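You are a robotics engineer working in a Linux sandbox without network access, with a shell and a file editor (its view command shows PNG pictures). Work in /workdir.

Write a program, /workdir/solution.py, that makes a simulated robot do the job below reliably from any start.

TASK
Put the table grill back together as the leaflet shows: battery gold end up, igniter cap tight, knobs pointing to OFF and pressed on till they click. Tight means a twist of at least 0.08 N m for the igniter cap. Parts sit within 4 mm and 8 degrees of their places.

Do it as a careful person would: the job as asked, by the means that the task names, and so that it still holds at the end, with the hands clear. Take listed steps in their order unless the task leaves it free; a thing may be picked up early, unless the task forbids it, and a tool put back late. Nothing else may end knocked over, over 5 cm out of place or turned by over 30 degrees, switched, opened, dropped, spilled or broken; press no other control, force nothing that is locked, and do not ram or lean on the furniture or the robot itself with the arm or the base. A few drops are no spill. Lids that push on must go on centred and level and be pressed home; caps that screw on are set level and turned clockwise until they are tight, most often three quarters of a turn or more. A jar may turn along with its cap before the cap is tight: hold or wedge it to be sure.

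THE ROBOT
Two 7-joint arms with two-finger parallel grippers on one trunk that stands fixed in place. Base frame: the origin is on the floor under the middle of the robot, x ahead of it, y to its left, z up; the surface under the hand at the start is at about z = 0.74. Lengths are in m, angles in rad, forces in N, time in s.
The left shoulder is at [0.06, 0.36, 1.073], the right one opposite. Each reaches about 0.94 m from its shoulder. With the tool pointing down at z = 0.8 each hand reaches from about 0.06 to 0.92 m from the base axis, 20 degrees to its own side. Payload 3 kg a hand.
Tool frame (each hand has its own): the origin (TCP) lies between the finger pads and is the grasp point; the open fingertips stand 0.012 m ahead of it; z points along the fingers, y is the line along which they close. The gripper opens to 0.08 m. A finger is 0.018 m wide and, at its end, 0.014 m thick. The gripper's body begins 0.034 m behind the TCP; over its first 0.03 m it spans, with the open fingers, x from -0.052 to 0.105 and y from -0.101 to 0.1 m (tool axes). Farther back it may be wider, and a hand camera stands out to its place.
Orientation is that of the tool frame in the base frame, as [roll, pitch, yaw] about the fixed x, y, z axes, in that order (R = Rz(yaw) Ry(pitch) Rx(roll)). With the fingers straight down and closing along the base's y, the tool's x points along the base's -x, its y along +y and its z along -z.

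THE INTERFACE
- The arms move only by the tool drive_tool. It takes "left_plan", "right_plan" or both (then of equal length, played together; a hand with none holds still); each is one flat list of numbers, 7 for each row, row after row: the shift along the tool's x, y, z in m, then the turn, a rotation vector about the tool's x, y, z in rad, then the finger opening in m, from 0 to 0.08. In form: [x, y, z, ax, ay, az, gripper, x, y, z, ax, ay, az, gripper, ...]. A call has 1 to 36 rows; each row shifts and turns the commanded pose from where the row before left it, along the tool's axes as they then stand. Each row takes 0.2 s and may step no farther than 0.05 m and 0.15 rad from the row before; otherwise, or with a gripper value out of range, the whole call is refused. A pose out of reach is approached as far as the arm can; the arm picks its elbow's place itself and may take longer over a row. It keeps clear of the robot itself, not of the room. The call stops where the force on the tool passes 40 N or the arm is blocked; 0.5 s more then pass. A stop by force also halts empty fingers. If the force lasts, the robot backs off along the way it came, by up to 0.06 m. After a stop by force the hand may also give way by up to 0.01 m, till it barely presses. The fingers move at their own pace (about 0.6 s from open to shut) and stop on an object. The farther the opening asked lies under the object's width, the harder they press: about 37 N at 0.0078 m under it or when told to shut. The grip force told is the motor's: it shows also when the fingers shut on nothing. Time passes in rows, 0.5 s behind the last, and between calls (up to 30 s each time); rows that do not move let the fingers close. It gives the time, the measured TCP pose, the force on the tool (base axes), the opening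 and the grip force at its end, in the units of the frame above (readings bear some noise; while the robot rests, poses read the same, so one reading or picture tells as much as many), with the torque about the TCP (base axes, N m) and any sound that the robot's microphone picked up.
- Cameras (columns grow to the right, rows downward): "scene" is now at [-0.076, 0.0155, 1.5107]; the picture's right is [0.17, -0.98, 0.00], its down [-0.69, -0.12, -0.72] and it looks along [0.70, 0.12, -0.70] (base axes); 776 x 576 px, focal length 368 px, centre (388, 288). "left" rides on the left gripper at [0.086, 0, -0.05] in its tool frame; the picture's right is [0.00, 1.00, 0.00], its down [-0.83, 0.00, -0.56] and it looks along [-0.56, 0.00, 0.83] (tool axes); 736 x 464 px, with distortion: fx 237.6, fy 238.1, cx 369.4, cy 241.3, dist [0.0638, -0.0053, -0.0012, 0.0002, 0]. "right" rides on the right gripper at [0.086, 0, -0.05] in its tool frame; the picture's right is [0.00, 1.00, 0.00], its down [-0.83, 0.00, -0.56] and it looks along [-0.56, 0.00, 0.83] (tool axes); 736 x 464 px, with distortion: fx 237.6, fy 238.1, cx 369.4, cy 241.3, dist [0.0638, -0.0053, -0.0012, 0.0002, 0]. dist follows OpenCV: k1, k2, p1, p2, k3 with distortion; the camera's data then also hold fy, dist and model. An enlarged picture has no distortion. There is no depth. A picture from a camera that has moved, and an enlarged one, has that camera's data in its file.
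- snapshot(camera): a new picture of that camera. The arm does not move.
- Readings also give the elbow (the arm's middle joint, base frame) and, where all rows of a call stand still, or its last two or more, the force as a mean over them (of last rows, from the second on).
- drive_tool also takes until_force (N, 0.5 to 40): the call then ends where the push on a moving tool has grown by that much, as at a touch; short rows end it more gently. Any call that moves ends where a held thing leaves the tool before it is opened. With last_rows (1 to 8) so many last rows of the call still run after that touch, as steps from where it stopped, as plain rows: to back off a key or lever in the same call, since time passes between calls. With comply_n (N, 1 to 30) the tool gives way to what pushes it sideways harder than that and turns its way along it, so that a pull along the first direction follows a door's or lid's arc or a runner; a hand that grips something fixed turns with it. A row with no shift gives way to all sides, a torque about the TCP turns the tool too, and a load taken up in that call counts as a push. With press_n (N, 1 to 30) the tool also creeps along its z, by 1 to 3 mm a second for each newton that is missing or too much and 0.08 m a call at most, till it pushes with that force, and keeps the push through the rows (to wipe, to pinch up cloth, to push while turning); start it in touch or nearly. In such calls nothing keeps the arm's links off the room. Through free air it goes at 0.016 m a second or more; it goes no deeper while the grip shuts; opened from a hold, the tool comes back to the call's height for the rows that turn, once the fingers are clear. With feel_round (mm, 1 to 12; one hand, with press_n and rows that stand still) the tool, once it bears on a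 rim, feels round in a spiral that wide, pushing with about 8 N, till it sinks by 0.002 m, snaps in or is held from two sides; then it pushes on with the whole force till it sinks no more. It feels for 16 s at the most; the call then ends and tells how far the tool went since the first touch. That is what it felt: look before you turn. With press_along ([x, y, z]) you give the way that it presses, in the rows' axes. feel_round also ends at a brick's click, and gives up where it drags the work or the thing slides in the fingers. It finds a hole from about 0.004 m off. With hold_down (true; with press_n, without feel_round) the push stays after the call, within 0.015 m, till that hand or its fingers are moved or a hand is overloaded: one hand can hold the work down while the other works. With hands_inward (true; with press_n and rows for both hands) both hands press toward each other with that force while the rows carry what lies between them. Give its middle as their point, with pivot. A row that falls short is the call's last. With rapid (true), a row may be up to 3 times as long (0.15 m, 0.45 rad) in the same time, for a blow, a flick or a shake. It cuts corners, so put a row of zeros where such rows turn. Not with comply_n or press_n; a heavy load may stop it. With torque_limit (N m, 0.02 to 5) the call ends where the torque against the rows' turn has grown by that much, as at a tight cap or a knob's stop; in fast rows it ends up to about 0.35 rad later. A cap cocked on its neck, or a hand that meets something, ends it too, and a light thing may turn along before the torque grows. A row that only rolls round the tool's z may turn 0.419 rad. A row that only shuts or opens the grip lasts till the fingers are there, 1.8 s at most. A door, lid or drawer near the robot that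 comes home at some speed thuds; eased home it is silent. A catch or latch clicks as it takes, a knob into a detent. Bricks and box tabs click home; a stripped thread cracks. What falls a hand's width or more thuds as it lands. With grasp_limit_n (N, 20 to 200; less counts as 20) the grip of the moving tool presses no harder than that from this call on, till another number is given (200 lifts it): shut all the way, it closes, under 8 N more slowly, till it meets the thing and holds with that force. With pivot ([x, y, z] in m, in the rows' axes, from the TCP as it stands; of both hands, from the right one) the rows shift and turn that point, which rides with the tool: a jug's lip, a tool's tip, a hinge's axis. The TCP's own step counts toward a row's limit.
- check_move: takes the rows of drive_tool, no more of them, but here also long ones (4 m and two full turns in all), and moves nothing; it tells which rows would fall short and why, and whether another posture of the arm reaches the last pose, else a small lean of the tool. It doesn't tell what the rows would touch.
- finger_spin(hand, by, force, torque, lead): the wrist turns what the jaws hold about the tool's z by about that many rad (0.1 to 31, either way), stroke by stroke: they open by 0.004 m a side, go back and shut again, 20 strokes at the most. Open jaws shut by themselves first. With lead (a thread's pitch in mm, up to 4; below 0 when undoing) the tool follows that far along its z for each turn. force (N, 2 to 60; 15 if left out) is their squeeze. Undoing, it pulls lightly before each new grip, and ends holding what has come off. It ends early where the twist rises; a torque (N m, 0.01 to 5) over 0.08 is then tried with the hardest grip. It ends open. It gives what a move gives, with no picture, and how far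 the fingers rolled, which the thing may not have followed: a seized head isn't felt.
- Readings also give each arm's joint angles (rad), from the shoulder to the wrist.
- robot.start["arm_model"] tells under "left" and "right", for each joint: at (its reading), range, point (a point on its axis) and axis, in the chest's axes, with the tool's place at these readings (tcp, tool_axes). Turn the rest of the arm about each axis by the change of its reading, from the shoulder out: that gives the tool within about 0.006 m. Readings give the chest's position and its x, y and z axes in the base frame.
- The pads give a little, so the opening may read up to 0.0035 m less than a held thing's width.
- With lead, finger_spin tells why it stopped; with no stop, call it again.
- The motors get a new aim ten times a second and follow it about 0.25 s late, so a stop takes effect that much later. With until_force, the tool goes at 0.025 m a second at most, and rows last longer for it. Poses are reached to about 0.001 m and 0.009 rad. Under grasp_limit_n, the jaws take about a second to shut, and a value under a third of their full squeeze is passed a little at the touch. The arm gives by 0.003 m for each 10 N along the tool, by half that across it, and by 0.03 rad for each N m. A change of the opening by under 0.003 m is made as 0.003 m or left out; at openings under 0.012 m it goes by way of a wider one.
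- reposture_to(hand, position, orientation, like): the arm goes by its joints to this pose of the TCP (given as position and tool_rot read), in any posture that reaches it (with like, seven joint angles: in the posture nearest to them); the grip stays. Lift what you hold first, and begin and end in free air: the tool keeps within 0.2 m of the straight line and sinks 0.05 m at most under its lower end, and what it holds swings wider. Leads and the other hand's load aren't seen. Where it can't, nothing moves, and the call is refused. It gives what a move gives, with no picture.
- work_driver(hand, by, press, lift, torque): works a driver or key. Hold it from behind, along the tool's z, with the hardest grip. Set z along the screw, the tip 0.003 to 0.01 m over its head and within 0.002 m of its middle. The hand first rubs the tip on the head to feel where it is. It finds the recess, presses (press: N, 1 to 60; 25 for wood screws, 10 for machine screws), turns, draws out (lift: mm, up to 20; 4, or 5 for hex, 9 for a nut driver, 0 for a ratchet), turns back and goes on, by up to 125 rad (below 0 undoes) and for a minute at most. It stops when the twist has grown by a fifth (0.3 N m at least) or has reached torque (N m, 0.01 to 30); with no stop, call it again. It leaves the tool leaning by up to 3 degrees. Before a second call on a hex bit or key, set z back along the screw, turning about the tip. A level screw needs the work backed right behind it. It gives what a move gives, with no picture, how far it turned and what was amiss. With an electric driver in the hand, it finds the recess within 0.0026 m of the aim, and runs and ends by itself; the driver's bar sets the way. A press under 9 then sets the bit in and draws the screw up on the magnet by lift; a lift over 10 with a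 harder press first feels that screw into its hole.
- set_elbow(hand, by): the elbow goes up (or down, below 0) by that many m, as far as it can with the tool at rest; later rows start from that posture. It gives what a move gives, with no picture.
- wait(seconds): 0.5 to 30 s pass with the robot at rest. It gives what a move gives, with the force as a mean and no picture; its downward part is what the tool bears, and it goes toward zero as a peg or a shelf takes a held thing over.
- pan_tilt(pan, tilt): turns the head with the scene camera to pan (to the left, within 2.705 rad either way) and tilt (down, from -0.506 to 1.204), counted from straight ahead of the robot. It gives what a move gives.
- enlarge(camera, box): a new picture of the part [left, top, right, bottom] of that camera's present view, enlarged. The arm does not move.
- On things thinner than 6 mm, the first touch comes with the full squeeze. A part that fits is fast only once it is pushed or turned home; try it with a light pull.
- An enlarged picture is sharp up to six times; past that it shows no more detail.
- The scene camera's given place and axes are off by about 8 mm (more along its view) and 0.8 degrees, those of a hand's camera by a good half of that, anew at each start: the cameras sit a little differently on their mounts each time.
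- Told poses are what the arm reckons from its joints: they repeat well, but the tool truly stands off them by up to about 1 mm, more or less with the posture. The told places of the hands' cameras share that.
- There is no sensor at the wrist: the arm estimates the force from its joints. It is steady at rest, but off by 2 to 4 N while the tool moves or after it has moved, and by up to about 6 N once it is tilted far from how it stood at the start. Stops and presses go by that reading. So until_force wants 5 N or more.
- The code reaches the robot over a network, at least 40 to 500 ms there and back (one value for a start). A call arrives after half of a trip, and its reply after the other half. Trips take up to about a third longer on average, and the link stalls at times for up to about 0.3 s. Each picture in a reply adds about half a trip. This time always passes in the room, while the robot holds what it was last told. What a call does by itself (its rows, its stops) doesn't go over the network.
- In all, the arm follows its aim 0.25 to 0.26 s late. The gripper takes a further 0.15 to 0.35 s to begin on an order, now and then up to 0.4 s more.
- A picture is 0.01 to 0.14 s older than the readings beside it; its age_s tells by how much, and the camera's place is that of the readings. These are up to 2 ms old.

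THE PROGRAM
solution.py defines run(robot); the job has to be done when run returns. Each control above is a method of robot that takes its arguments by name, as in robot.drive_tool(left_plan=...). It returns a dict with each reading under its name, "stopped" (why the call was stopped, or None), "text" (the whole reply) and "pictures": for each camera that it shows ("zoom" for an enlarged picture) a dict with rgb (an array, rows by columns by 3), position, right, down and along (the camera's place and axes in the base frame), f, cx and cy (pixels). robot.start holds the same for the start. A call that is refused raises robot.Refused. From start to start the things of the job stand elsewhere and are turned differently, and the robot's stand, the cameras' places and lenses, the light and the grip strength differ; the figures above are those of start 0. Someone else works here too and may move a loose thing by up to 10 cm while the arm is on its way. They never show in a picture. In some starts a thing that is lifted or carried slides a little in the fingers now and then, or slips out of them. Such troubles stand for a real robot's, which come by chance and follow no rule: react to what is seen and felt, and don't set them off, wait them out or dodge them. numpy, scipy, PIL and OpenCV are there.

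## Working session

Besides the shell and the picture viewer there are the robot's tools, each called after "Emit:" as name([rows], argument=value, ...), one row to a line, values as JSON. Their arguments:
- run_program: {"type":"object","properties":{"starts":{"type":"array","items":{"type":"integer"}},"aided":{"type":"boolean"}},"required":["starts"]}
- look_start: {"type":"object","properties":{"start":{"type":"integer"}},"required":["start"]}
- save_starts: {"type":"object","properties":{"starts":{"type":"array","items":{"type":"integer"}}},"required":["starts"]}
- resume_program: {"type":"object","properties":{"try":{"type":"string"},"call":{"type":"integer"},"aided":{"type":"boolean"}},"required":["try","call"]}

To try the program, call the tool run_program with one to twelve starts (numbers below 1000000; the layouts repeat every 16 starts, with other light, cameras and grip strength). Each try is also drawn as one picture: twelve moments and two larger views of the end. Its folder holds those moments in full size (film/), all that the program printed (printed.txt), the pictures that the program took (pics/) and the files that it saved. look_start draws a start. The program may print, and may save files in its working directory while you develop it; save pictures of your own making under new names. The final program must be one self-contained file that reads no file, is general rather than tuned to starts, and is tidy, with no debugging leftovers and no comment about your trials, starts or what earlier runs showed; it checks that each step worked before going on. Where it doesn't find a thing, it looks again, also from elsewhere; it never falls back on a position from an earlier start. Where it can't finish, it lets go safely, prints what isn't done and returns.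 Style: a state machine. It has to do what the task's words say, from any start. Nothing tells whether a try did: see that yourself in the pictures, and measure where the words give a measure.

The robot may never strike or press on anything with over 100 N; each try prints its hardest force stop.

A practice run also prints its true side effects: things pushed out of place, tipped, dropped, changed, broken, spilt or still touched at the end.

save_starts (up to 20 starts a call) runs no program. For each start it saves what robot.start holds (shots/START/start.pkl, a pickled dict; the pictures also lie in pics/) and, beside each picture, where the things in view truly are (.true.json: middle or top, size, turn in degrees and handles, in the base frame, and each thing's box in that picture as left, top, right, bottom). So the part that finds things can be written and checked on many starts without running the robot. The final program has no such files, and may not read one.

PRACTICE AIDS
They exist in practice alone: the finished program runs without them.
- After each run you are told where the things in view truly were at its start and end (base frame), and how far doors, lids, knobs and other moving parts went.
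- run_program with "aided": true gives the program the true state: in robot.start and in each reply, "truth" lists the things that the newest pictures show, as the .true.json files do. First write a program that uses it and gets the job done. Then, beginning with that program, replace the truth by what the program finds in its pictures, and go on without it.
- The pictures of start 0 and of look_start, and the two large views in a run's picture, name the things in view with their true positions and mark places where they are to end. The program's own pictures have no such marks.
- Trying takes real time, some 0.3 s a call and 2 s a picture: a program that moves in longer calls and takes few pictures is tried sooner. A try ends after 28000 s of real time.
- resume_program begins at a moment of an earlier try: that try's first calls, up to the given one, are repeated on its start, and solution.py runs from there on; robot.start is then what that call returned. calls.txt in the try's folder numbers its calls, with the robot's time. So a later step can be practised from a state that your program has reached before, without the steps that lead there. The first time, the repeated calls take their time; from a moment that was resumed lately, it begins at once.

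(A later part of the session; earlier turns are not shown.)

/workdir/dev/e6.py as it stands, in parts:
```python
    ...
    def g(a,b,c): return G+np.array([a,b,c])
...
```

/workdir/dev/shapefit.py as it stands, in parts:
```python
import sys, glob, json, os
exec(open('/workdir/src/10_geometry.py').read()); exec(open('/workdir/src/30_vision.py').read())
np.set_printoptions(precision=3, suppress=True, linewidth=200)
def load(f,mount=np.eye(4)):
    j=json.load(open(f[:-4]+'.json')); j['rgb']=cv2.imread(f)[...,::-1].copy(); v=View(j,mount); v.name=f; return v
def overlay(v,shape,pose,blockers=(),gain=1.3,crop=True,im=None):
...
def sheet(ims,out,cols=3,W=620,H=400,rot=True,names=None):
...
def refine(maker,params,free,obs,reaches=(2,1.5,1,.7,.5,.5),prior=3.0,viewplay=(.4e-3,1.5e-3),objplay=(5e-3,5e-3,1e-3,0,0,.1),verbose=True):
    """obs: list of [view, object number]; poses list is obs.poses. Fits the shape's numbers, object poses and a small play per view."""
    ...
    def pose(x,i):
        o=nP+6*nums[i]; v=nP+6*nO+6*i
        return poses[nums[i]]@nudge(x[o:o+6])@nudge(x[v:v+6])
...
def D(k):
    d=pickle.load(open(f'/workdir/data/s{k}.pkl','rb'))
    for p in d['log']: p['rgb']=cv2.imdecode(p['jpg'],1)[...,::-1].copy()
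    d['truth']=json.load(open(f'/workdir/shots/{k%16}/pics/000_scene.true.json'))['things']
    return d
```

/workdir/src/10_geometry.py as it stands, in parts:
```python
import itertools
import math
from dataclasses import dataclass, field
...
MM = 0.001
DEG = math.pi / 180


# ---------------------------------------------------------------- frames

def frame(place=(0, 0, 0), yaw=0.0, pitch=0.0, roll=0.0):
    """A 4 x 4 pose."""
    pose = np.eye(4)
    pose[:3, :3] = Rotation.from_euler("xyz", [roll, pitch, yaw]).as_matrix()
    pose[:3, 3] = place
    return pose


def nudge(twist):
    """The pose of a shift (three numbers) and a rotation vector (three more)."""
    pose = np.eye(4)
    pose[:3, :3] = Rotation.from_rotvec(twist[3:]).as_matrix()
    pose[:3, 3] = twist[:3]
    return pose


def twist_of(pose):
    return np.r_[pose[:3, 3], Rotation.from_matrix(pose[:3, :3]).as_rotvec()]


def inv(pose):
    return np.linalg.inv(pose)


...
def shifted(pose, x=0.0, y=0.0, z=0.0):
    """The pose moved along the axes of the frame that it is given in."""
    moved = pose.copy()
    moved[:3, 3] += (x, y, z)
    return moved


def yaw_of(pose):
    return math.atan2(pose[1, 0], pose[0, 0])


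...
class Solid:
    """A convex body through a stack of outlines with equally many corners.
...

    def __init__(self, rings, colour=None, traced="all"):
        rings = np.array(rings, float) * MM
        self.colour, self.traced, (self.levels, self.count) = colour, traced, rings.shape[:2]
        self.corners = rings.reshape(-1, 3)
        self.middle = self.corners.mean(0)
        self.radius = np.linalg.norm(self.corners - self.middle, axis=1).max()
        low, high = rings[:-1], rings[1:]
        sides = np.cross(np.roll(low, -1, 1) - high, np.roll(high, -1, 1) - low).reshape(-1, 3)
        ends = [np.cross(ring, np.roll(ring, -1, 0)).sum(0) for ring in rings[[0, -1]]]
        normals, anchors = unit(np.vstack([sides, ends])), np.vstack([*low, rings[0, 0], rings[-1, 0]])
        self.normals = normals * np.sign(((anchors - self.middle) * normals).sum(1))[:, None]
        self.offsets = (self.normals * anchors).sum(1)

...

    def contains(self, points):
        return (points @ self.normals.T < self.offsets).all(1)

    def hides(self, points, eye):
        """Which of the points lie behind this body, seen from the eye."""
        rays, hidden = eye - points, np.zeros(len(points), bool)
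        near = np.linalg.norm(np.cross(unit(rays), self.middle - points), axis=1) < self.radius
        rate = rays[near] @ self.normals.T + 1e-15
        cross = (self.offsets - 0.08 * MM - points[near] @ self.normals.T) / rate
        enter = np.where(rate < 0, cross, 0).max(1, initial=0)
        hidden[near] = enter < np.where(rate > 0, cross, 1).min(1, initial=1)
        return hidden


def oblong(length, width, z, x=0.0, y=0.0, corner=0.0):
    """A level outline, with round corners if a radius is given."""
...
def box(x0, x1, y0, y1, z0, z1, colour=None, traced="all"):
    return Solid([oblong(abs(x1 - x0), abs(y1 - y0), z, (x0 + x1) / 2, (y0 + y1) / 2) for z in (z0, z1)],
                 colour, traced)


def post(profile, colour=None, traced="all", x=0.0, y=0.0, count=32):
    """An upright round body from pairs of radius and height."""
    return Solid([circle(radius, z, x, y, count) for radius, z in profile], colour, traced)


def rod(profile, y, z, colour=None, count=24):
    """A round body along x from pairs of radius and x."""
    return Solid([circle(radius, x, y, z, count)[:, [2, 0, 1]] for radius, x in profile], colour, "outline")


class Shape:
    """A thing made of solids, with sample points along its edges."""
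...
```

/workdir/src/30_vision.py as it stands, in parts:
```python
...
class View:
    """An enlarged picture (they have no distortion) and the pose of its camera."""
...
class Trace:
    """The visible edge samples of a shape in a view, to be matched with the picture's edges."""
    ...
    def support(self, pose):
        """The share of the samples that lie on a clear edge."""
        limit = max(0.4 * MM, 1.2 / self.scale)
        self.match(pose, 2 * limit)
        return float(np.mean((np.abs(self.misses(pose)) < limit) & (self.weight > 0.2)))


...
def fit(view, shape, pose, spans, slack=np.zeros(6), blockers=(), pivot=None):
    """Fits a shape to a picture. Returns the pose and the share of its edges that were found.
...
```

View /workdir/pics/t.png

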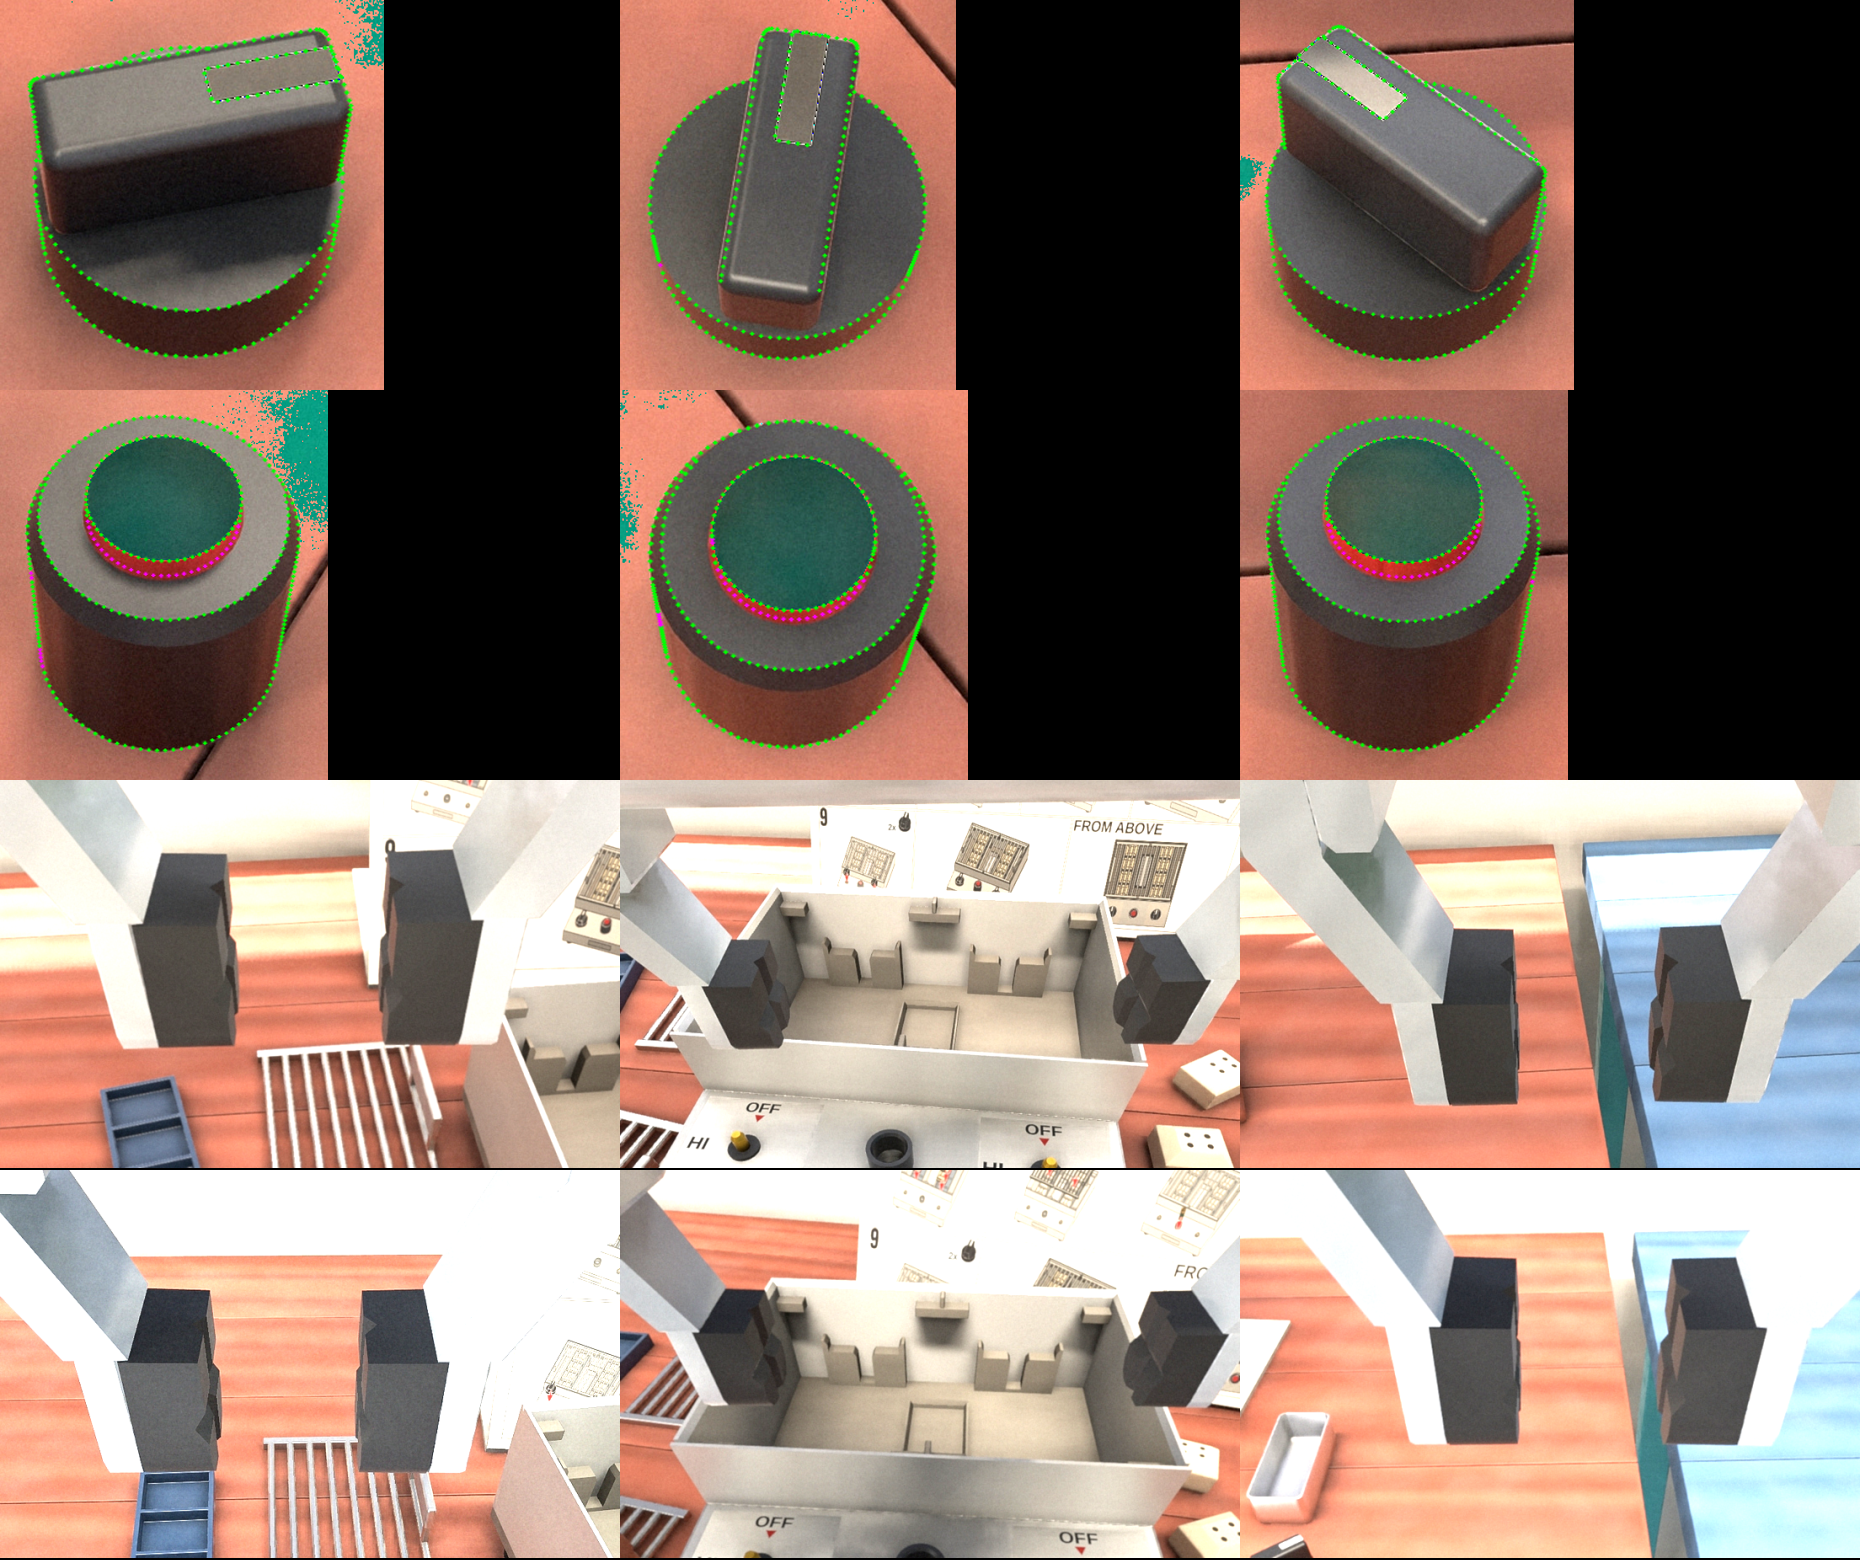

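```bash
cd /workdir; python3 - <<'E'
s=open('src/10_geometry.py').read()
s=s.replace('''    def contains(self, points):
''','''    def surface(self, spacing):
        """Points all over the body, and the normals there."""
        rings, n = self.corners.reshape(self.levels, self.count, 3), self.count
        patches = [(rings[level, [i, (i + 1) % n]], rings[level + 1, [i, (i + 1) % n]], level * n + i)
                   for level in range(self.levels - 1) for i in range(n)]
        patches += [(rings[level, [i, i + 1]], rings[level, [n - 1 - i, n - 2 - i]], face)
                    for level, face in ((0, -2), (-1, -1)) for i in range((n - 1) // 2)]
        points, normals = [], []
        for near, far, face in patches:
            rails = np.linspace(near, far, 1 + math.ceil(np.linalg.norm(far - near, axis=1).max() / spacing))
            width = np.linalg.norm(rails[:, 1] - rails[:, 0], axis=1).max()
            points.append(np.linspace(rails[:, 0], rails[:, 1], 1 + math.ceil(width / spacing)).reshape(-1, 3))
            normals.append(np.tile(self.normals[face], (len(points[-1]), 1)))
        points, normals = np.vstack(points), np.vstack(normals)
        kept = np.unique(np.rint(np.c_[points / (0.6 * spacing), normals]), axis=0, return_index=True)[1]
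        return points[kept], normals[kept]

    def contains(self, points):
''')
s=s.replace('''    def hides(self, points, eye):
        hidden = np.zeros(len(points), bool)
''','''    @functools.cache
    def surface(self, spacing):
        """Points all over the thing, with their normals and colours."""
        parts = [solid.surface(spacing) for solid in self.solids]
        colours = [np.full(len(points), solid.colour) for solid, (points, _) in zip(self.solids, parts)]
        return *map(np.vstack, zip(*parts)), np.concatenate(colours)

    def hides(self, points, eye):
        hidden = np.zeros(len(points), bool)
''')
s=s.replace("import itertools\n","import functools\nimport itertools\n")
s=s.replace("colour=None","colour=STEEL")
s=s.replace('''DEG = math.pi / 180
''','''DEG = math.pi / 180
TABLE_Z = 0.74
TABLE, STEEL, BEIGE, BLUE, BLACK, GOLD, RED, GREEN, WOOD, OTHER, TAKEN = range(11)
''')
open('src/10_geometry.py','w').write(s)
E
cat > src/20_shapes.py <<'E'


# ---------------------------------------------------------------- the grill, its parts and the hand

def chamfered(x0, x1, y0, y1, z0, z1, dx=0.0, dy=0.0, traced="all"):
    """A wall whose top is cut back by dx at the side x1 and by dy at the side y1."""
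    cut_x, cut_y = x1 - math.copysign(dx, x1 - x0), y1 - math.copysign(dy, y1 - y0)
    return Solid([oblong(abs(x - x0), abs(y - y0), z, (x0 + x) / 2, (y0 + y) / 2)
                  for x, y, z in ((x1, y1, z0), (x1, y1, z1 - 3), (cut_x, cut_y, z1))], STEEL, traced)


def grill_shape():
    """The origin lies on the table under the middle; x points to the back, where OFF is."""
    solids = [box(-121.4, -45.8, -115.9, 115.9, 10, 59.8, traced="top"),
              box(-45.8, 122, -115.9, 115.9, 10, 29, traced="none"),
              box(-9.7, 85.9, -20.8, 20.8, 29, 33.3, traced="top"),
              post([(11.1, 60), (11.1, 71.8)], BLACK, x=-85.7),
              post([(8.9, 71.8), (8.9, 72)], BLACK, "top", x=-85.7)]
    for side in (1, -1):
        y = side * 75.9
        solids += [chamfered(-45.8, 122, side * 115.9, side * 111.8, 29, 97, dy=1.8, traced="top"),
                   post([(8.2, 59.8), (8.2, 61)], BLACK, "top", -85.7, y),
                   post([(3.2, 61), (3.2, 69.8), (2.05, 71.8)], GOLD, "outline", -85.7, y, 16),
                   Solid([[[-67.7, y, z], [-62.9, y - 2.6, z], [-62.9, y + 2.6, z]] for z in (59.8, 60.1)],
                         RED, "top")]
    for outer, wall, edge, notch in ((-45.8, -41.8, -31.8, 10.7), (122, 118, 108, 5.7)):
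        solids += [chamfered(outer, wall, -115.9, 115.9, 29, 97, dx=1.8, traced="top"),
                   box(wall, edge, -17.9, 17.9, 82.3, 87.7), box(wall, edge, -1.4, 1.4, 87.7, 96, traced="none")]
        for side in (1, -1):
            solids += [box(wall, edge, side * 93.9, side * 111.8, 82.3, 87.7)]
            solids += [chamfered(wall, edge, side * y0, side * y1, 29, top, dy=2) for y0, y1, top in (
                (26.6, 30.7, 62.9), (86.6, 82.5, 62.9), (30.7, 56.6 - notch, 54.9), (82.5, 56.6 + notch, 54.9))]
    return Shape(solids, 2.0)


def leaflet_shape(width=320, back=130, height=215):
    """A card that leans back; the origin is the middle of its lower edge."""
    return Shape([Solid([oblong(1, width, 0.5), oblong(1, width, height, back)], STEEL, "outline")], 4.0)


def tray_shape():
    solids = [box(-78.4, 78.4, -24.9, 24.9, 0, 3, BLUE, "outline")]
    solids += [box(-78.4, 78.4, side * 21.5, side * 24.9, 3, 11.5, BLUE) for side in (1, -1)]
    return Shape(solids + [box(k * 38.45 - 1.5, k * 38.45 + 1.5, -21.5, 21.5, 3, 11.5, BLUE) for k in range(-2, 3)])


def briquette_shape():
    body = Solid([oblong(30, 38, 0, corner=1), oblong(33.1, 40.9, 2, corner=1), oblong(33.1, 40.9, 15.8, corner=1),
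                  oblong(17, 22, 22.6, corner=1)], BEIGE, "outline")
    return Shape([body] + [post([(1.93, 22.6), (1.93, 22.8)], BLACK, "top", x, y, 12)
                           for x in (4.03, -4.03) for y in (6.05, -6.05)], 1.0)


def grate_shape():
    """The handle is on the side -y."""
    solids = [box(-35.4, 35.4, -51.2, -46, 19.6, 33.6)]
    for end in (1, -1):
        solids += [box(end * 71.2, end * 78.1, -53.7, 53.7, 0, 6.7),
                   box(end * 30.4, end * 35.4, -51.2, -46, 6, 19.6, traced="none")]
    return Shape(solids + [rod([(1.8, -72), (1.8, 72)], (k - 3.5) * 13.83, 5.3, count=12) for k in range(8)])


GRILL_SHAPE, LEAFLET_SHAPE = grill_shape(), leaflet_shape()
TRAY_SHAPE, BRIQUETTE_SHAPE, GRATE_SHAPE = tray_shape(), briquette_shape(), grate_shape()
CUP_SHAPE = Shape([Solid([oblong(89.7, 35.8, z, corner=4.4) for z in (0, 21.6)], traced="top")])
BURNER_SHAPE = Shape([box(-78.2, -56.4, -9.4, 9.4, 0, 20.2, GOLD), box(65.8, 78.2, -5, 5, 0, 14.5),
                      rod([(8.95, -56.4), (8.95, 61.3), (6.5, 65.8)], 0, 11.3)])
BATTERY_SHAPE = Shape([post([(7, 0), (7, 34.2)], GREEN, "outline"), post([(7, 34.5), (7, 49.2)], GOLD),
                       post([(2.6, 49.2), (2.6, 50.7)], count=16)], 1.0)
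HOLDER_SHAPE = Shape([box(-22.4, 22.4, -22.4, 22.4, 0, 19.7, WOOD)])
CAP_SHAPE = Shape([post([(15.45, 0), (15.45, 25.8), (14, 28.9)], BLACK), post([(9, 29.1), (8.55, 32)], RED)], 1.0)
KNOB_SHAPE = Shape([post([(17, 0), (17, 11.6)], BLACK), box(1.9, 15.3, -2.15, 2.15, 27.2, 27.4, traced="top"),
                    Solid([oblong(31.4, 11, 11.6, corner=1), oblong(31.4, 11, 26.2, corner=1),
                           oblong(29.4, 9, 27.2, corner=0.3)], BLACK, "outline")], 1.0)


def finger_shape(px=8.75, pi=0.8, po=10.3, pt=9.6, z0=-5.7, z1=12):
    """In the tool's axes, from the face of the pad outward along +y."""
    def ring(half, y0, y1, z):
        return oblong(2 * half, y1 - y0, z, 0, (y0 + y1) / 2)

    return Shape([Solid([ring(px, pi, po, z0), ring(px, pi, pt, z1)], BLACK),
                  Solid([ring(8.5, po + 0.4, 16, -5), ring(8.5, pt + 0.4, 14, 12)], traced="none"),
                  Solid([ring(10, 17, 26, -23), ring(8.5, po + 0.4, 16, -5)], traced="none"),
                  box(-10.5, 10.5, 17, 26, -34, -23, traced="none")], 1.0)


FINGER_SHAPE = finger_shape()
PALM_SHAPE = Shape([Solid([oblong(37, 200, -34), oblong(43, 203, -40), oblong(64, 204, -100)], traced="none")])


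def hand_parts(tool, opening):
    """The palm and the two fingers, each with its pose."""
    return [(PALM_SHAPE, tool)] + [(FINGER_SHAPE, tool @ frame(yaw=yaw) @ frame([0, opening / 2, 0]))
                                   for yaw in (0, math.pi)]
E
cat > dev/t_cal.py <<'E'
exec(open('/workdir/dev/shapefit.py').read()); exec(open('/workdir/src/20_shapes.py').read())
import time
def toolof(p):
    T=np.eye(4); T[:3,3]=p['tool'][0]; T[:3,:3]=p['tool'][1]; return T
out={}
for k in range(8):
    d=D(k); t=d['truth'][0]; G0=frame(t['centre'][:2]+[.74],(t['yaw']+90)*DEG)
    for h in('left','right'):
        P=[p for p in d['log'] if p['hand']==h and p['tag']=='grill']; M=np.eye(4); G=G0
        for it in range(2):
            V=[View(p,M) for p in P]
            r=[fit(v,GRILL_SHAPE,G,[.01,.01,.008,0,0,.03] if it==0 else [.003,.003,.002,0,0,.01],[0,0,0,.02,.02,0],hand_parts(toolof(p),p['w'])) for v,p in zip(V,P)]
            cg=[inv(v.pose)@a[0] for v,a in zip(V,r)]
            def res(x): return np.concatenate([twist_of(inv(G@nudge(np.r_[x[6:9],0,0,x[9]])@frame([0.0,0,.07]))@v.told@nudge(x[:6])@c@frame([0.0,0,.07]))/([.5e-3]*3+[2e-3]*3) for v,c in zip(V,cg)])
            s=least_squares(res,np.r_[twist_of(M),0,0,0,0],loss='soft_l1'); M=nudge(s.x[:6]); G=G@nudge(np.r_[s.x[6:9],0,0,s.x[9]])
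        print(k,h,np.round(s.x[:6]*1000,1),np.round((G[:3,3]-G0[:3,3])*1000,1),round(yaw_of(G)/DEG,2),[round(a[1],2) for a in r],np.round(np.sqrt(np.mean(s.fun.reshape(-1,6)**2,0))*([.5]*3+[2]*3),1))
        out[k,h]=(M,G)
pickle.dump(out,open('data/mounts.pkl','wb'))
E
time python3 dev/t_cal.py
```

```text
0 left [-0.9 -4.8  6.2  4.6  3.8 12.8] [-0.3 -0.6 -0. ] 4.53 [0.78, 0.82, 0.8, 0.8, 0.85] [0.1 0.1 0.1 1.9 2.6 1.2]
0 right [ 5.2  2.2 -0.8  9.   6.8 10.6] [-0.1 -0.6 -0.8] 4.61 [0.82, 0.8, 0.84, 0.8, 0.74] [0.2 0.2 0.3 0.5 1.6 0.7]
1 left [ 0.8 -3.6 -6.9  0.5 -0.2 -6.1] [-0.4 -0.3  0.5] -2.52 [0.82, 0.84, 0.87, 0.84, 0.86] [0.2 0.1 0.3 1.  2.3 0.4]
1 right [-0.7 -3.5 -3.6  8.6  6.4  0.9] [-0.8  0.1 -0.1] -2.49 [0.86, 0.86, 0.83, 0.82, 0.87] [0.2 0.2 0.3 0.7 1.8 0.2]
2 left [-1.2  0.5 -7.9 -3.5 -3.8 -5.6] [0.1 0.9 0. ] -18.57 [0.83, 0.81, 0.84, 0.83, 0.82] [0.2 0.1 0.2 1.3 1.8 0.5]
2 right [ 0.2 -0.5  3.2  3.7  3.5 -1.9] [ 0.8 -1.  -0.5] -18.72 [0.85, 0.85, 0.86, 0.8, 0.88] [0.1 0.1 0.2 0.8 2.4 0.5]
3 left [-3.8 -2.4  2.  -2.  -5.5 -1.1] [-0.2 -1.  -0.6] 8.43 [0.78, 0.82, 0.79, 0.84, 0.86] [0.1 0.1 0.2 0.4 1.7 0.2]
3 right [  8.8  -7.    3.8  -8.9 -11.6  -3.4] [ 0.8  1.  -1.2] 7.54 [0.71, 0.6, 0.73, 0.62, 0.64] [0.1 0.4 1.1 4.9 3.6 3.5]
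4 left [-3.9 -8.6  9.7 -1.6  2.9 -6.6] [ 1.3 -0.7 -8.7] -10.46 [0.68, 0.63, 0.67, 0.53, 0.74] [0.5 1.7 1.7 2.7 3.4 2.9]
4 right [-4.9  2.8  2.1  0.3 -1.6 -2.7] [-0.2  0.5  0. ] -10.99 [0.78, 0.84, 0.82, 0.74, 0.85] [0.  0.1 0.3 1.8 2.  1.2]
5 left [-7.9 -3.2 -2.8  4.   5.4  0.9] [0.5 0.4 0.5] -2.01 [0.79, 0.85, 0.86, 0.85, 0.85] [0.1 0.1 0.2 2.1 2.1 0.4]
5 right [-5.  -0.7  4.7  2.3  8.3 -3.2] [-0.2  0.1 -0. ] -1.9 [0.77, 0.81, 0.78, 0.76, 0.82] [0.1 0.1 0.2 1.2 1.6 0.7]
6 left [-1.3  2.7  2.2 -1.4 -7.6 -7.3] [-0.2  1.2 -0.3] 0.13 [0.76, 0.84, 0.83, 0.88, 0.86] [0.1 0.2 0.3 2.3 2.2 0.4]
6 right [ 4.7 -5.6 -7.7 11.4 -0.7 -4.3] [-0.3  0.8 -0. ] 0.18 [0.83, 0.78, 0.85, 0.8, 0.88] [0.  0.2 0.2 0.7 2.7 0.5]
7 left [-4.7 -4.7 -3.2  3.3 -8.7 -3.6] [-0.1 -0.1  1.1] 3.69 [0.85, 0.86, 0.87, 0.9, 0.86] [0.1 0.1 0.1 0.8 1.9 0.5]
7 right [ 1.3 -0.9  7.7 -1.6  0.2  5.8] [-0.2 -0.1  1. ] 3.77 [0.84, 0.89, 0.91, 0.83, 0.84] [0.1 0.1 0.2 0.5 1.4 0.5]
real	0m16.090s
user	0m29.721s
sys	0m0.564s
```

```bash
cd /workdir; export OMP_NUM_THREADS=1; cat > dev/m_pad.py <<'E'
exec(open('/workdir/dev/shapefit.py').read()); exec(open('/workdir/src/20_shapes.py').read())
def toolof(p):
    T=np.eye(4); T[:3,3]=p['tool'][0]; T[:3,:3]=p['tool'][1]; return T
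MO=pickle.load(open('data/mounts.pkl','rb'))
def pad(px,pb,pi,pj,po,pt,z0,z1):
    def ring(y0,y1,z): return oblong(px+pb,y1-y0,z,(px-pb)/2,(y0+y1)/2)
    return Shape([Solid([ring(pi,po,z0),ring(pj,pt,z1)],BLACK)],.5)
views=[];ws=[]
for k in range(8):
    d=D(k)
    for p in d['log']:
        if p['tag']=='fingers' and (k,p['hand']) not in((3,'right'),(4,'left')):
            for yaw in(0,math.pi):
                v=View(p,MO[k,p['hand']][0]); v.pose=inv(toolof(p)@frame(yaw=yaw)@frame([0,p['w']/2,0]))@v.pose; views.append(v); ws.append(p['w'])
P=dict(px=8.75,pb=8.75,pi=.8,pj=.8,po=10.3,pt=9.6,z0=-5.7,z1=12)
for sel in (lambda w:w>.05,lambda w:w<.05):
    V=[v for v,w in zip(views,ws) if sel(w)]
    obs=dict(views=V,nums=[0]*len(V),poses=[np.eye(4)])
    Q,sh,ps=refine(pad,P,list(P),obs,reaches=(1.5,1,.7,.5,.4,.4),viewplay=(.5e-3,.1e-3),objplay=(0,0,0,0,0,0))
    print(np.round(np.array([p[:3,3] for p in ps]).T*1000,1))
sheet([overlay(V[i],sh,ps[i],gain=1.7) for i in range(12)],'pics/t.png',6,300,420)
E
python3 dev/m_pad.py
```

```text
px=8.79(±0.11), pb=8.64(±0.11), pi=-0.19(±0.10), pj=0.04(±0.11), po=8.35(±0.11), pt=9.84(±0.11), z0=-5.52(±0.11), z1=12.02(±0.12)
[[-0.2 -0.  -0.6  0.1 -0.   0.1  0.3 -0.5  0.   0.1 -0.   0.1 -0.1 -0.1  0.   0.3 -0.1  0.3  0.   0.4  0.1 -0.2  0.2 -0.2  0.3 -0.1  0.1 -0.3]
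 [-0.  -0.  -0.1 -0.2  0.  -0.1 -0.4  0.2  0.   0.1 -0.2  0.  -0.1  0.   0.2 -0.1  0.2 -0.2  0.1 -0.   0.2  0.   0.2 -0.2 -0.1  0.3  0.1 -0.2]
 [ 0.3  0.4  0.8  0.  -0.1 -0.1  0.3  0.2 -0.1  0.1  0.8 -0.3 -0.2  0.5  0.1  0.5  0.2  0.4 -0.1  0.2 -0.1 -0.1 -0.  -0.1 -1.  -0.7 -1.  -1. ]]
px=8.97(±0.11), pb=8.54(±0.11), pi=-0.01(±0.10), pj=0.24(±0.10), po=9.38(±0.10), pt=9.42(±0.10), z0=-5.51(±0.11), z1=11.59(±0.12)
[[ 0.1  0.1 -0.4  0.3  0.1 -0.1 -0.1 -0.2  0.2 -0.   0.2 -0.1  0.2 -0.2  0.2  0.2 -0.1 -0.4  0.3  0.2 -0.  -0.3 -0.4  0.2 -0.2  0.2  0.1  0.1]
 [ 0.2 -0.2 -0.1  0.1 -0.1  0.2 -0.1  0.2  0.1 -0.1  0.   0.2 -0.1  0.1 -0.1 -0.1  0.5 -0.6 -0.4  0.2  0.3 -0.3  0.4 -0.4  0.1  0.   0.3 -0.2]
 [ 0.2  0.5  1.1 -0.6 -0.   0.1  0.1  0.2 -0.1  0.2 -0.8 -0.3  0.6  0.9  0.   0.4  0.2  0.1  0.4  0.7 -0.2 -0.3  0.   0.  -0.8 -0.5 -1.2 -0.9]]
```

View /workdir/pics/t.png

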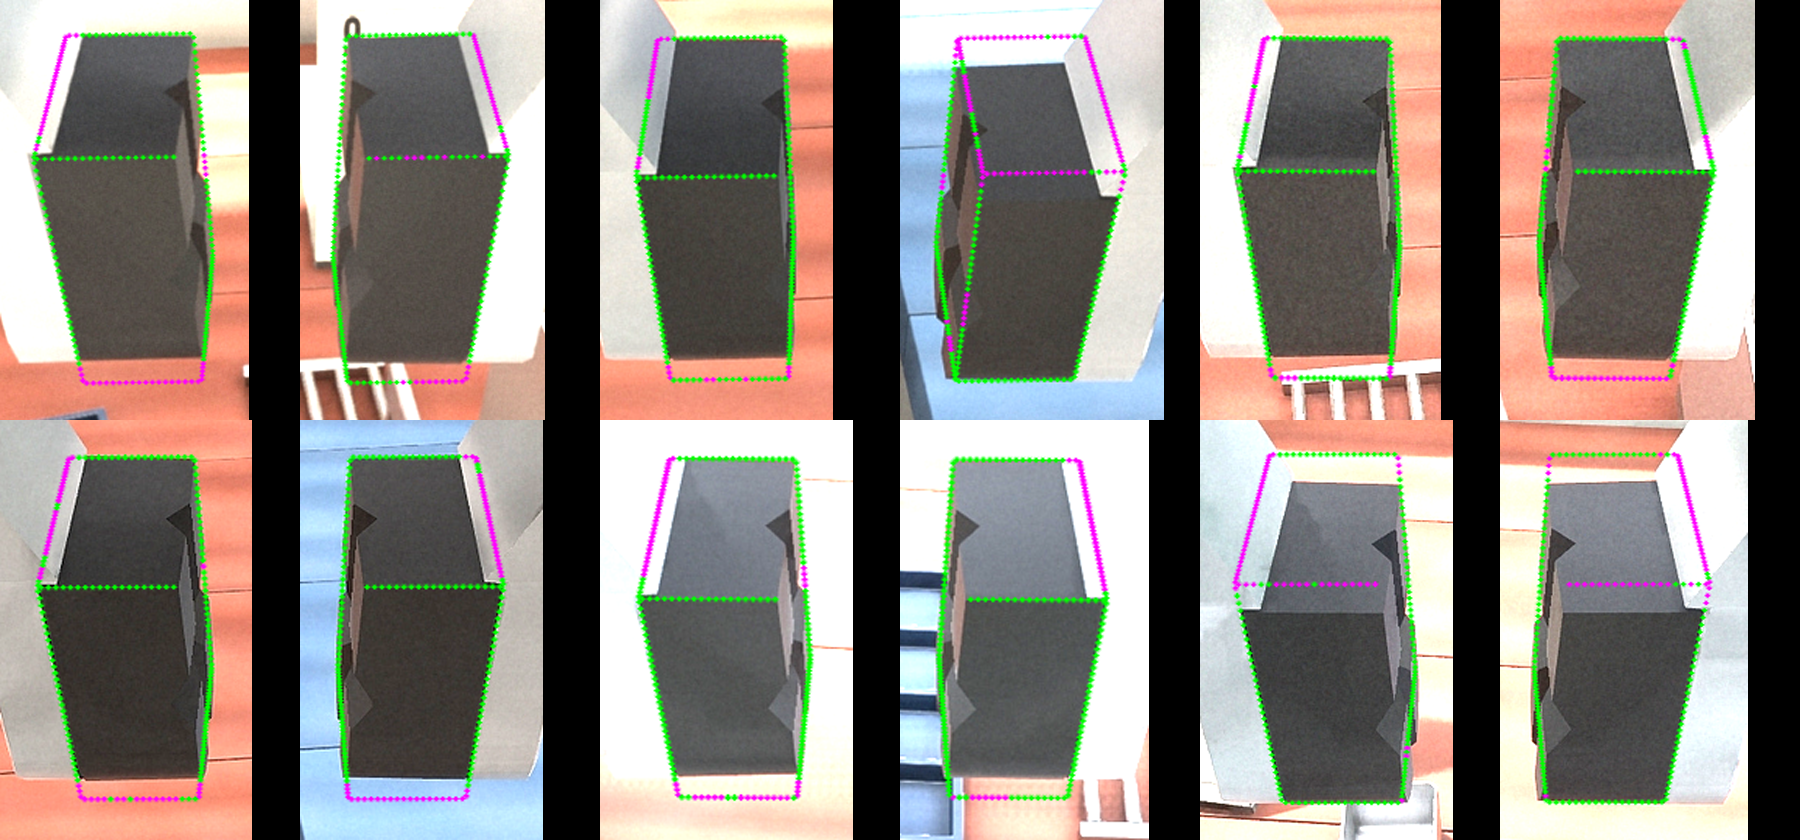

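```bash
cd /workdir; export OMP_NUM_THREADS=1; cat > dev/m_pad.py <<'E'
exec(open('/workdir/dev/shapefit.py').read()); exec(open('/workdir/src/20_shapes.py').read())
def toolof(p):
    T=np.eye(4); T[:3,3]=p['tool'][0]; T[:3,:3]=p['tool'][1]; return T
MO=pickle.load(open('data/mounts.pkl','rb'))
def pads(w,px,pb,pi,pj,po,pt,z0,z1):
    s=[]
    for k in(1,-1):
        def ring(y0,y1,z): return oblong(px+pb,y1-y0,z,(px-pb)/2,k*(w+y0+y1)/2)
        s+=[Solid([ring(pi,po,z0),ring(pj,pt,z1)],BLACK),Solid([ring(8.2,15,z0+.3),ring(17,26,-23)],traced='none')]
    return Shape(s,.5)
views=[];ws=[]
for k in range(8):
    d=D(k)
    for p in d['log']:
        if p['tag']=='fingers' and (k,p['hand']) not in((3,'right'),(4,'left')):
            v=View(p,MO[k,p['hand']][0]); v.pose=inv(toolof(p))@v.pose; views.append(v); ws.append(p['w']); v.gz=MO[k,p['hand']][1][2,3]-.74
P=dict(px=8.75,pb=8.75,pi=.1,pj=.2,po=9.4,pt=9.4,z0=-5.0,z1=10.6)
print(ws)
for w in (80,20):
    V=[v for v,u in zip(views,ws) if abs(u*1000-w)<5]
    obs=dict(views=V,nums=[0]*len(V),poses=[np.eye(4)])
    Q,sh,ps=refine(pads,{**P,'w':w},list(P),obs,reaches=(2,1.5,1,.7,.5,.4,.4),viewplay=(.8e-3,.1e-3),objplay=(0,0,0,0,0,0))
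    print(np.round(np.array([[*p[:3,3],v.gz] for p,v in zip(ps,V)]).T*1000,1)); print([round(Trace(v,sh,p).support(p),2) for v,p in zip(V,ps)])
sheet([overlay(V[i],sh,ps[i],gain=1.7) for i in range(6)],'pics/t.png',3,500,300)
E
python3 dev/m_pad.py
```

```text
[0.08, 0.0199, 0.08, 0.0198, 0.08, 0.0199, 0.08, 0.0197, 0.08, 0.0205, 0.08, 0.0199, 0.0801, 0.0199, 0.0799, 0.0196, 0.08, 0.0199, 0.08, 0.0203, 0.0799, 0.0198, 0.0799, 0.0202, 0.0799, 0.0196, 0.0799, 0.02]
px=8.43(±1.21), pb=8.96(±1.48), pi=-0.05(±0.62), pj=-0.02(±0.62), po=9.47(±0.77), pt=9.41(±0.77), z0=-5.26(±0.73), z1=9.88(±0.95)
[[-0.2 -0.6 -0.1  0.3  0.1 -0.2  0.1 -0.2 -0.1 -0.1  0.3  0.2  0.4  0.1]
 [-0.   0.   0.1 -0.3  0.  -0.  -0.1  0.3  0.2  0.3  0.1  0.3 -0.1  0.2]
 [ 0.3  0.8 -0.2  0.2 -0.3  0.9  0.5  0.2  0.1 -0.1 -0.3 -0.2 -1.  -1. ]
 [-0.  -0.8  0.5 -0.1  0.  -0.5 -0.6  0.   0.5 -0.  -0.3 -0.   1.1  1. ]]
[0.82, 0.79, 0.82, 0.85, 0.76, 0.81, 0.82, 0.8, 0.8, 0.79, 0.77, 0.82, 0.78, 0.82]
px=8.73(±1.34), pb=8.72(±1.64), pi=-0.04(±0.17), pj=-0.04(±0.17), po=9.36(±0.34), pt=9.39(±0.34), z0=-5.30(±0.80), z1=9.89(±1.06)
[[-0.2 -0.6  0.1 -0.2  1.1  0.4  0.2 -0.8 -0.3  0.5 -0.3  0.4 -0.6  0.4]
 [ 0.3 -0.1 -0.1 -0.1  0.2 -0.  -0.   0.2  0.6 -0.2  0.3  0.4  0.1  0.3]
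 [ 0.2  1.1 -0.2  0.1 -0.8  1.   0.6  0.5  0.1  0.1 -0.3 -0.5 -0.6 -1.4]
 [-0.  -0.8  0.5 -0.1  0.  -0.5 -0.6  0.   0.5 -0.  -0.3 -0.   1.1  1. ]]
[0.96, 0.93, 0.98, 0.98, 0.97, 0.97, 0.94, 0.93, 0.94, 0.95, 0.93, 0.96, 0.96, 0.96]
```

```bash
cd /workdir; export OMP_NUM_THREADS=1; python3 - <<'E'
s=open('src/20_shapes.py').read()
s=s[:s.index('def finger_shape')]+'''@functools.cache
def hand_shape(opening):
    """The palm and the fingers at an opening (mm), in the tool's axes. Only the black pads are traced."""
    solids = [Solid([oblong(37, 200, -34), oblong(43, 203, -40), oblong(64, 204, -100)], traced="none")]
    for side in (1, -1):
        for colour, rings in ((BLACK, [(17.4, 0, 9.4, 9.9), (17.4, 0, 9.4, -5.3)]),
                              (STEEL, [(16.4, 9.9, 14, 9.9), (16.4, 9.9, 15.5, -5)]),
                              (STEEL, [(17.4, 8.2, 15.5, -5), (21, 17, 26, -23)]),
                              (STEEL, [(21, 17, 26, -23), (21, 17, 26, -34)])):
            solids.append(Solid([oblong(width, outer - inner, z, 0, side * (opening + inner + outer) / 2)
                                 for width, inner, outer, z in rings], colour, "all" if colour == BLACK else "none"))
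    return Shape(solids, 1.0)
'''
open('src/20_shapes.py','w').write(s)
E
cat > dev/m_grill.py <<'E'
exec(open('/workdir/dev/shapefit.py').read()); exec(open('/workdir/src/20_shapes.py').read())
def toolof(p):
    T=np.eye(4); T[:3,3]=p['tool'][0]; T[:3,:3]=p['tool'][1]; return T
P=dict(xf=-121.4,xw=-45.8,xb=122,hw=115.9,pw=115.9,pan=59.8,t=4.05,cut=1.8,fL=47.8,fW=20.8,fz=33.3,nr=11.1,ni=8.9,nz=71.8,sx=-85.7,sy=75.9,dr=8.2,dz=61,sr=3.2,sz=69.8,st=71.8,tx=-67.7,tb=-62.9,px=10,lw=17.9,lb=82.3,lz=87.7,lc=93.9,gi=30.7,go=82.5,gt=4.1,gz=62.9,tz=54.9,nf=10.7,nb=5.7)
def grill(xf,xw,xb,hw,pw,pan,t,cut,fL,fW,fz,nr,ni,nz,sx,sy,dr,dz,sr,sz,st,tx,tb,px,lw,lb,lz,lc,gi,go,gt,gz,tz,nf,nb):
    c=(xw+xb)/2; m=(gi+go)/2
    solids = [box(xf, xw, -pw, pw, 10, pan, traced="top"), box(xw, xb, -hw, hw, 10, 29, traced="none"), box(c-fL, c+fL, -fW, fW, 29, fz, traced="top"),
              post([(nr, pan+.2), (nr, nz)], BLACK, x=sx), post([(ni, nz), (ni, nz+.2)], BLACK, "top", x=sx)]
    for side in (1, -1):
        y = side * sy
        solids += [chamfered(xw, xb, side * hw, side * (hw-t), 29, 97, dy=cut, traced="top"), post([(dr, pan), (dr, dz)], BLACK, "top", sx, y),
                   post([(sr, dz), (sr, sz), (2.05, st)], GOLD, "outline", sx, y, 16), Solid([[[tx, y, z], [tb, y - 2.6, z], [tb, y + 2.6, z]] for z in (pan, pan+.3)], RED, "top")]
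    for outer, wall, edge, notch in ((xw, xw+t, xw+t+px, nf), (xb, xb-t, xb-t-px, nb)):
        solids += [chamfered(outer, wall, -hw, hw, 29, 97, dx=cut, traced="top"), box(wall, edge, -lw, lw, lb, lz), box(wall, edge, -1.4, 1.4, lz, 96, traced="none")]
        for side in (1, -1):
            solids += [box(wall, edge, side * lc, side * (hw-t), lb, lz)]
            solids += [chamfered(wall, edge, side * y0, side * y1, 29, top, dy=2) for y0, y1, top in ((gi-gt, gi, gz), (go+gt, go, gz), (gi, m - notch, tz), (go, m + notch, tz))]
    return Shape(solids, 2.0)
def calibrate(Ps,G,sh):
    M=np.eye(4); pads=[]; cg=[]; sup=[]
    for p in Ps:
        T=toolof(p); H=hand_shape(80); v=View(p,M)
        a,s=fit(v,H,T,[.018,.018,.018,0,0,0] if not pads else [.002,.002,.002,0,0,0],[0,0,0,.015,.015,.015],pivot=T); pads.append((inv(T)@v.told,(inv(v.pose)@a)[:,3]))
        if len(pads)==1: v.pose=shifted(v.pose,*(T-a)[:3,3]); M=inv(v.told)@v.pose
        a,s2=fit(v,sh,G,[.008,.008,.004,0,0,.03],[0,0,0,.02,.02,0],[(H,T)]); cg.append((v.told,inv(v.pose)@a)); sup+=[round(s,2),round(s2,2)]
        c=frame([0,0,.07])
        def res(x): return np.concatenate([twist_of(inv(G@nudge(np.r_[x[6:9],0,0,x[9]])@c)@t@nudge(x[:6])@g@c)/([.5e-3]*3+[2e-3]*3) for t,g in cg]+[(t@nudge(x[:6])@q)[:3]/.4e-3 for t,q in pads])
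        r=least_squares(res,np.r_[twist_of(M),0,0,0,0],loss='soft_l1'); M=nudge(r.x[:6]); G=G@nudge(np.r_[r.x[6:9],0,0,r.x[9]])
    return M,G,sup,r.fun
if __name__=='__main__':
  data={k:D(k) for k in range(8)}; sh=grill(**P)
  for it in range(3):
    views=[];nums=[];poses=[];bl=[];R=[]; out={}
    for k in range(8):
        d=data[k]; t=d['truth'][0]; G0=frame(t['centre'][:2]+[.74],(t['yaw']+90)*DEG)
        for h in('left','right'):
            Ps=[p for p in d['log'] if p['hand']==h and p['tag']=='grill']
            M,G,sup,f=calibrate(Ps,G0,sh); R.append(f[:30].reshape(-1,6)*([.5]*3+[2]*3)); out[k,h]=(M,G)
            if it==2:
                M3,G3,_,_=calibrate([Ps[i] for i in(0,2,3)],G0,sh)
                print(k,h,np.round((G[:3,3]-G0[:3,3])*1000,1),round(yaw_of(G)/DEG,2),min(sup[::2]),min(sup[1::2]),'3 views:',np.round(twist_of(inv(M)@M3)*1000,1),np.round((G3-G)[:3,3]*1000,1))
            for p in Ps: views.append(View(p,M)); nums.append(len(poses)); bl.append([(hand_shape(80),toolof(p))])
            poses.append(G)
    print(np.round(np.mean(R[::2],0),1),np.round(np.sqrt(np.mean(np.square(R),(0,1))),2))
    if it<2: P,sh,ps=refine(grill,P,[k for k in P if k not in('xb','t','hw')],dict(views=views,nums=nums,poses=poses,blockers=bl),reaches=(1,.7,.5),viewplay=(.2e-3,.4e-3),objplay=(2e-3,2e-3,1e-3,0,0,.01),prior=1.)
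  pickle.dump(out,open('data/mounts.pkl','wb'))
E
time python3 dev/m_grill.py
```

```text
[[ 0.1  0.6 -0.9  0.2 -1.3  0. ]
 [-1.  -0.1 -0.4  0.1 -1.8  1.1]
 [-0.2 -0.3 -0.2  0.2 -2.6  1.1]
 [-0.1  0.4  0.3  1.6  0.2 -0.5]
 [ 0.2 -0.1  0.3  3.2  0.5 -0.2]] [1.06 0.89 1.18 3.   3.54 1.99]
xf=-121.45(±0.03), xw=-46.01(±0.03), pw=115.24(±0.02), pan=59.57(±0.03), cut=1.74(±0.01), fL=49.00(±0.05), fW=21.25(±0.02), fz=31.85(±0.05), nr=10.93(±0.02), ni=9.06(±0.03), nz=71.71(±0.05), sx=-85.77(±0.03), sy=75.97(±0.02), dr=7.97(±0.02), dz=60.94(±0.05), sr=3.00(±0.03), sz=70.36(±0.17), st=70.88(±0.08), tx=-68.54(±0.16), tb=-62.88(±0.06), px=10.12(±0.02), lw=17.93(±0.04), lb=82.06(±0.03), lz=87.44(±0.03), lc=93.93(±0.03), gi=30.65(±0.03), go=82.62(±0.03), gt=3.95(±0.04), gz=62.51(±0.06), tz=54.59(±0.04), nf=10.75(±0.04), nb=5.88(±0.03)
[[-0.1  0.5 -0.5 -0.   0.1  0.1]
 [-1.1 -0.1 -0.1  0.1 -1.1  0.8]
 [-0.4 -0.4  0.2  0.7 -1.5  0.6]
 [ 0.1  0.4  0.1  1.6  0.8 -1.9]
 [ 0.1 -0.5  0.3  1.1  0.8  0.5]] [1.11 0.97 0.93 2.27 2.25 1.83]
xf=-121.51(±0.03), xw=-46.10(±0.03), pw=115.21(±0.02), pan=59.56(±0.03), cut=1.74(±0.01), fL=49.06(±0.05), fW=21.25(±0.02), fz=31.86(±0.05), nr=10.90(±0.02), ni=9.26(±0.03), nz=71.91(±0.05), sx=-85.84(±0.03), sy=75.95(±0.02), dr=7.96(±0.02), dz=60.94(±0.05), sr=3.06(±0.03), sz=69.51(±0.09), st=70.88(±1.00), tx=-68.66(±0.16), tb=-62.95(±0.06), px=10.14(±0.02), lw=17.91(±0.04), lb=82.06(±0.03), lz=87.44(±0.03), lc=93.94(±0.03), gi=30.65(±0.03), go=82.63(±0.03), gt=3.94(±0.04), gz=62.46(±0.06), tz=54.58(±0.04), nf=10.74(±0.04), nb=5.88(±0.03)
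0 left [2.7 3.5 7.4] 3.63 0.27 0.36 3 views: [   24.6   151.8    99.1     9.4 -1572.8  2349. ] [-140.6  -30.3   -0.1]
0 right [-0.5 -0.2  0.4] 4.92 0.68 0.8 3 views: [ 0.6  0.1 -0.2  0.8 -3.3  5.2] [ 0.1 -0.5  0. ]
1 left [-0.3 -0.2  0.3] -2.49 0.69 0.83 3 views: [  23.     3.1    1.7    1.  -144.4  213.2] [ -2.6 -17.8   0.2]
1 right [-0.8  0.1  0.2] -2.49 0.69 0.86 3 views: [  7.1   0.3  -0.    0.  -43.7  66. ] [ 3.  -9.5  0.1]
2 left [ 0.2  0.9 -0. ] -18.46 0.7 0.81 3 views: [-10.3   0.5   0.3  -1.1  66.4 -98.4] [-0.6  8.4 -0. ]
2 right [ 0.8 -0.9  0.3] -18.58 0.69 0.81 3 views: [ 10.5   0.5  -0.2  -0.3 -70.3 103.3] [-0.9 -9.1  0.4]
3 left [-0.1 -1.   0.1] 8.34 0.69 0.78 3 views: [ -6.9   0.5   0.2  -0.6  45.8 -64.9] [-0.   5.5  0.2]
3 right [-0.5  4.9  2.5] 10.08 0.58 0.68 3 views: [ -12.6    0.8    0.     5.8   80.8 -118.3] [-5.3 13.5 -0.9]
4 left [-0.2  0.2  0.6] -10.86 0.7 0.84 3 views: [ -49.    15.3   10.1   -1.1  356.3 -531.2] [-13.4  41.    0.3]
4 right [-0.2  0.6  0.4] -10.77 0.67 0.79 3 views: [ -16.9    2.6    1.6   -0.9  116.3 -171.4] [-1.4 14.3  0.3]
5 left [0.5 0.5 0.7] -1.97 0.68 0.82 3 views: [  38.2    4.2    3.    -3.6 -243.4  360.5] [ -6.5 -30.    0.3]
5 right [-0.2  0.3  0.1] -1.7 0.64 0.79 3 views: [ -15.8    1.8    1.4   -0.   108.4 -161.7] [-1.5 13.7 -0. ]
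6 left [-0.1  1.2 -0.3] 0.18 0.65 0.79 3 views: [ -4.1  -0.1   0.4  -0.4  29.8 -45.9] [-0.1  4.  -0.3]
6 right [-0.1  0.8 -8.1] 0.14 0.49 0.8 3 views: [ -4.   -0.3   0.2  -0.8  22.  -33.5] [-0.2  2.6 -0.2]
7 left [-0.   0.   0.3] 3.71 0.74 0.86 3 views: [  18.3    1.     0.6    1.3 -113.7  168.4] [ -1.4 -14.    0. ]
7 right [-0.   0.   0.2] 3.83 0.71 0.85 3 views: [ 1.1 -0.2  0.3 -0.4 -6.6  9.2] [-0.1 -0.7 -0.3]
[[ 0.1  0.1 -0.7  0.6 -0.   1.6]
 [-0.6 -0.1 -0.4  0.2 -1.   0.1]
 [-0.1 -0.3 -0.1  0.2 -1.5  0.1]
 [-0.   0.4  0.1  1.9  1.7 -2. ]
 [ 0.5 -0.5  0.2  0.5  0.8 -0.3]] [0.77 0.75 0.84 1.99 1.91 1.65]
real	1m52.876s
user	1m51.251s
sys	0m1.052s
```

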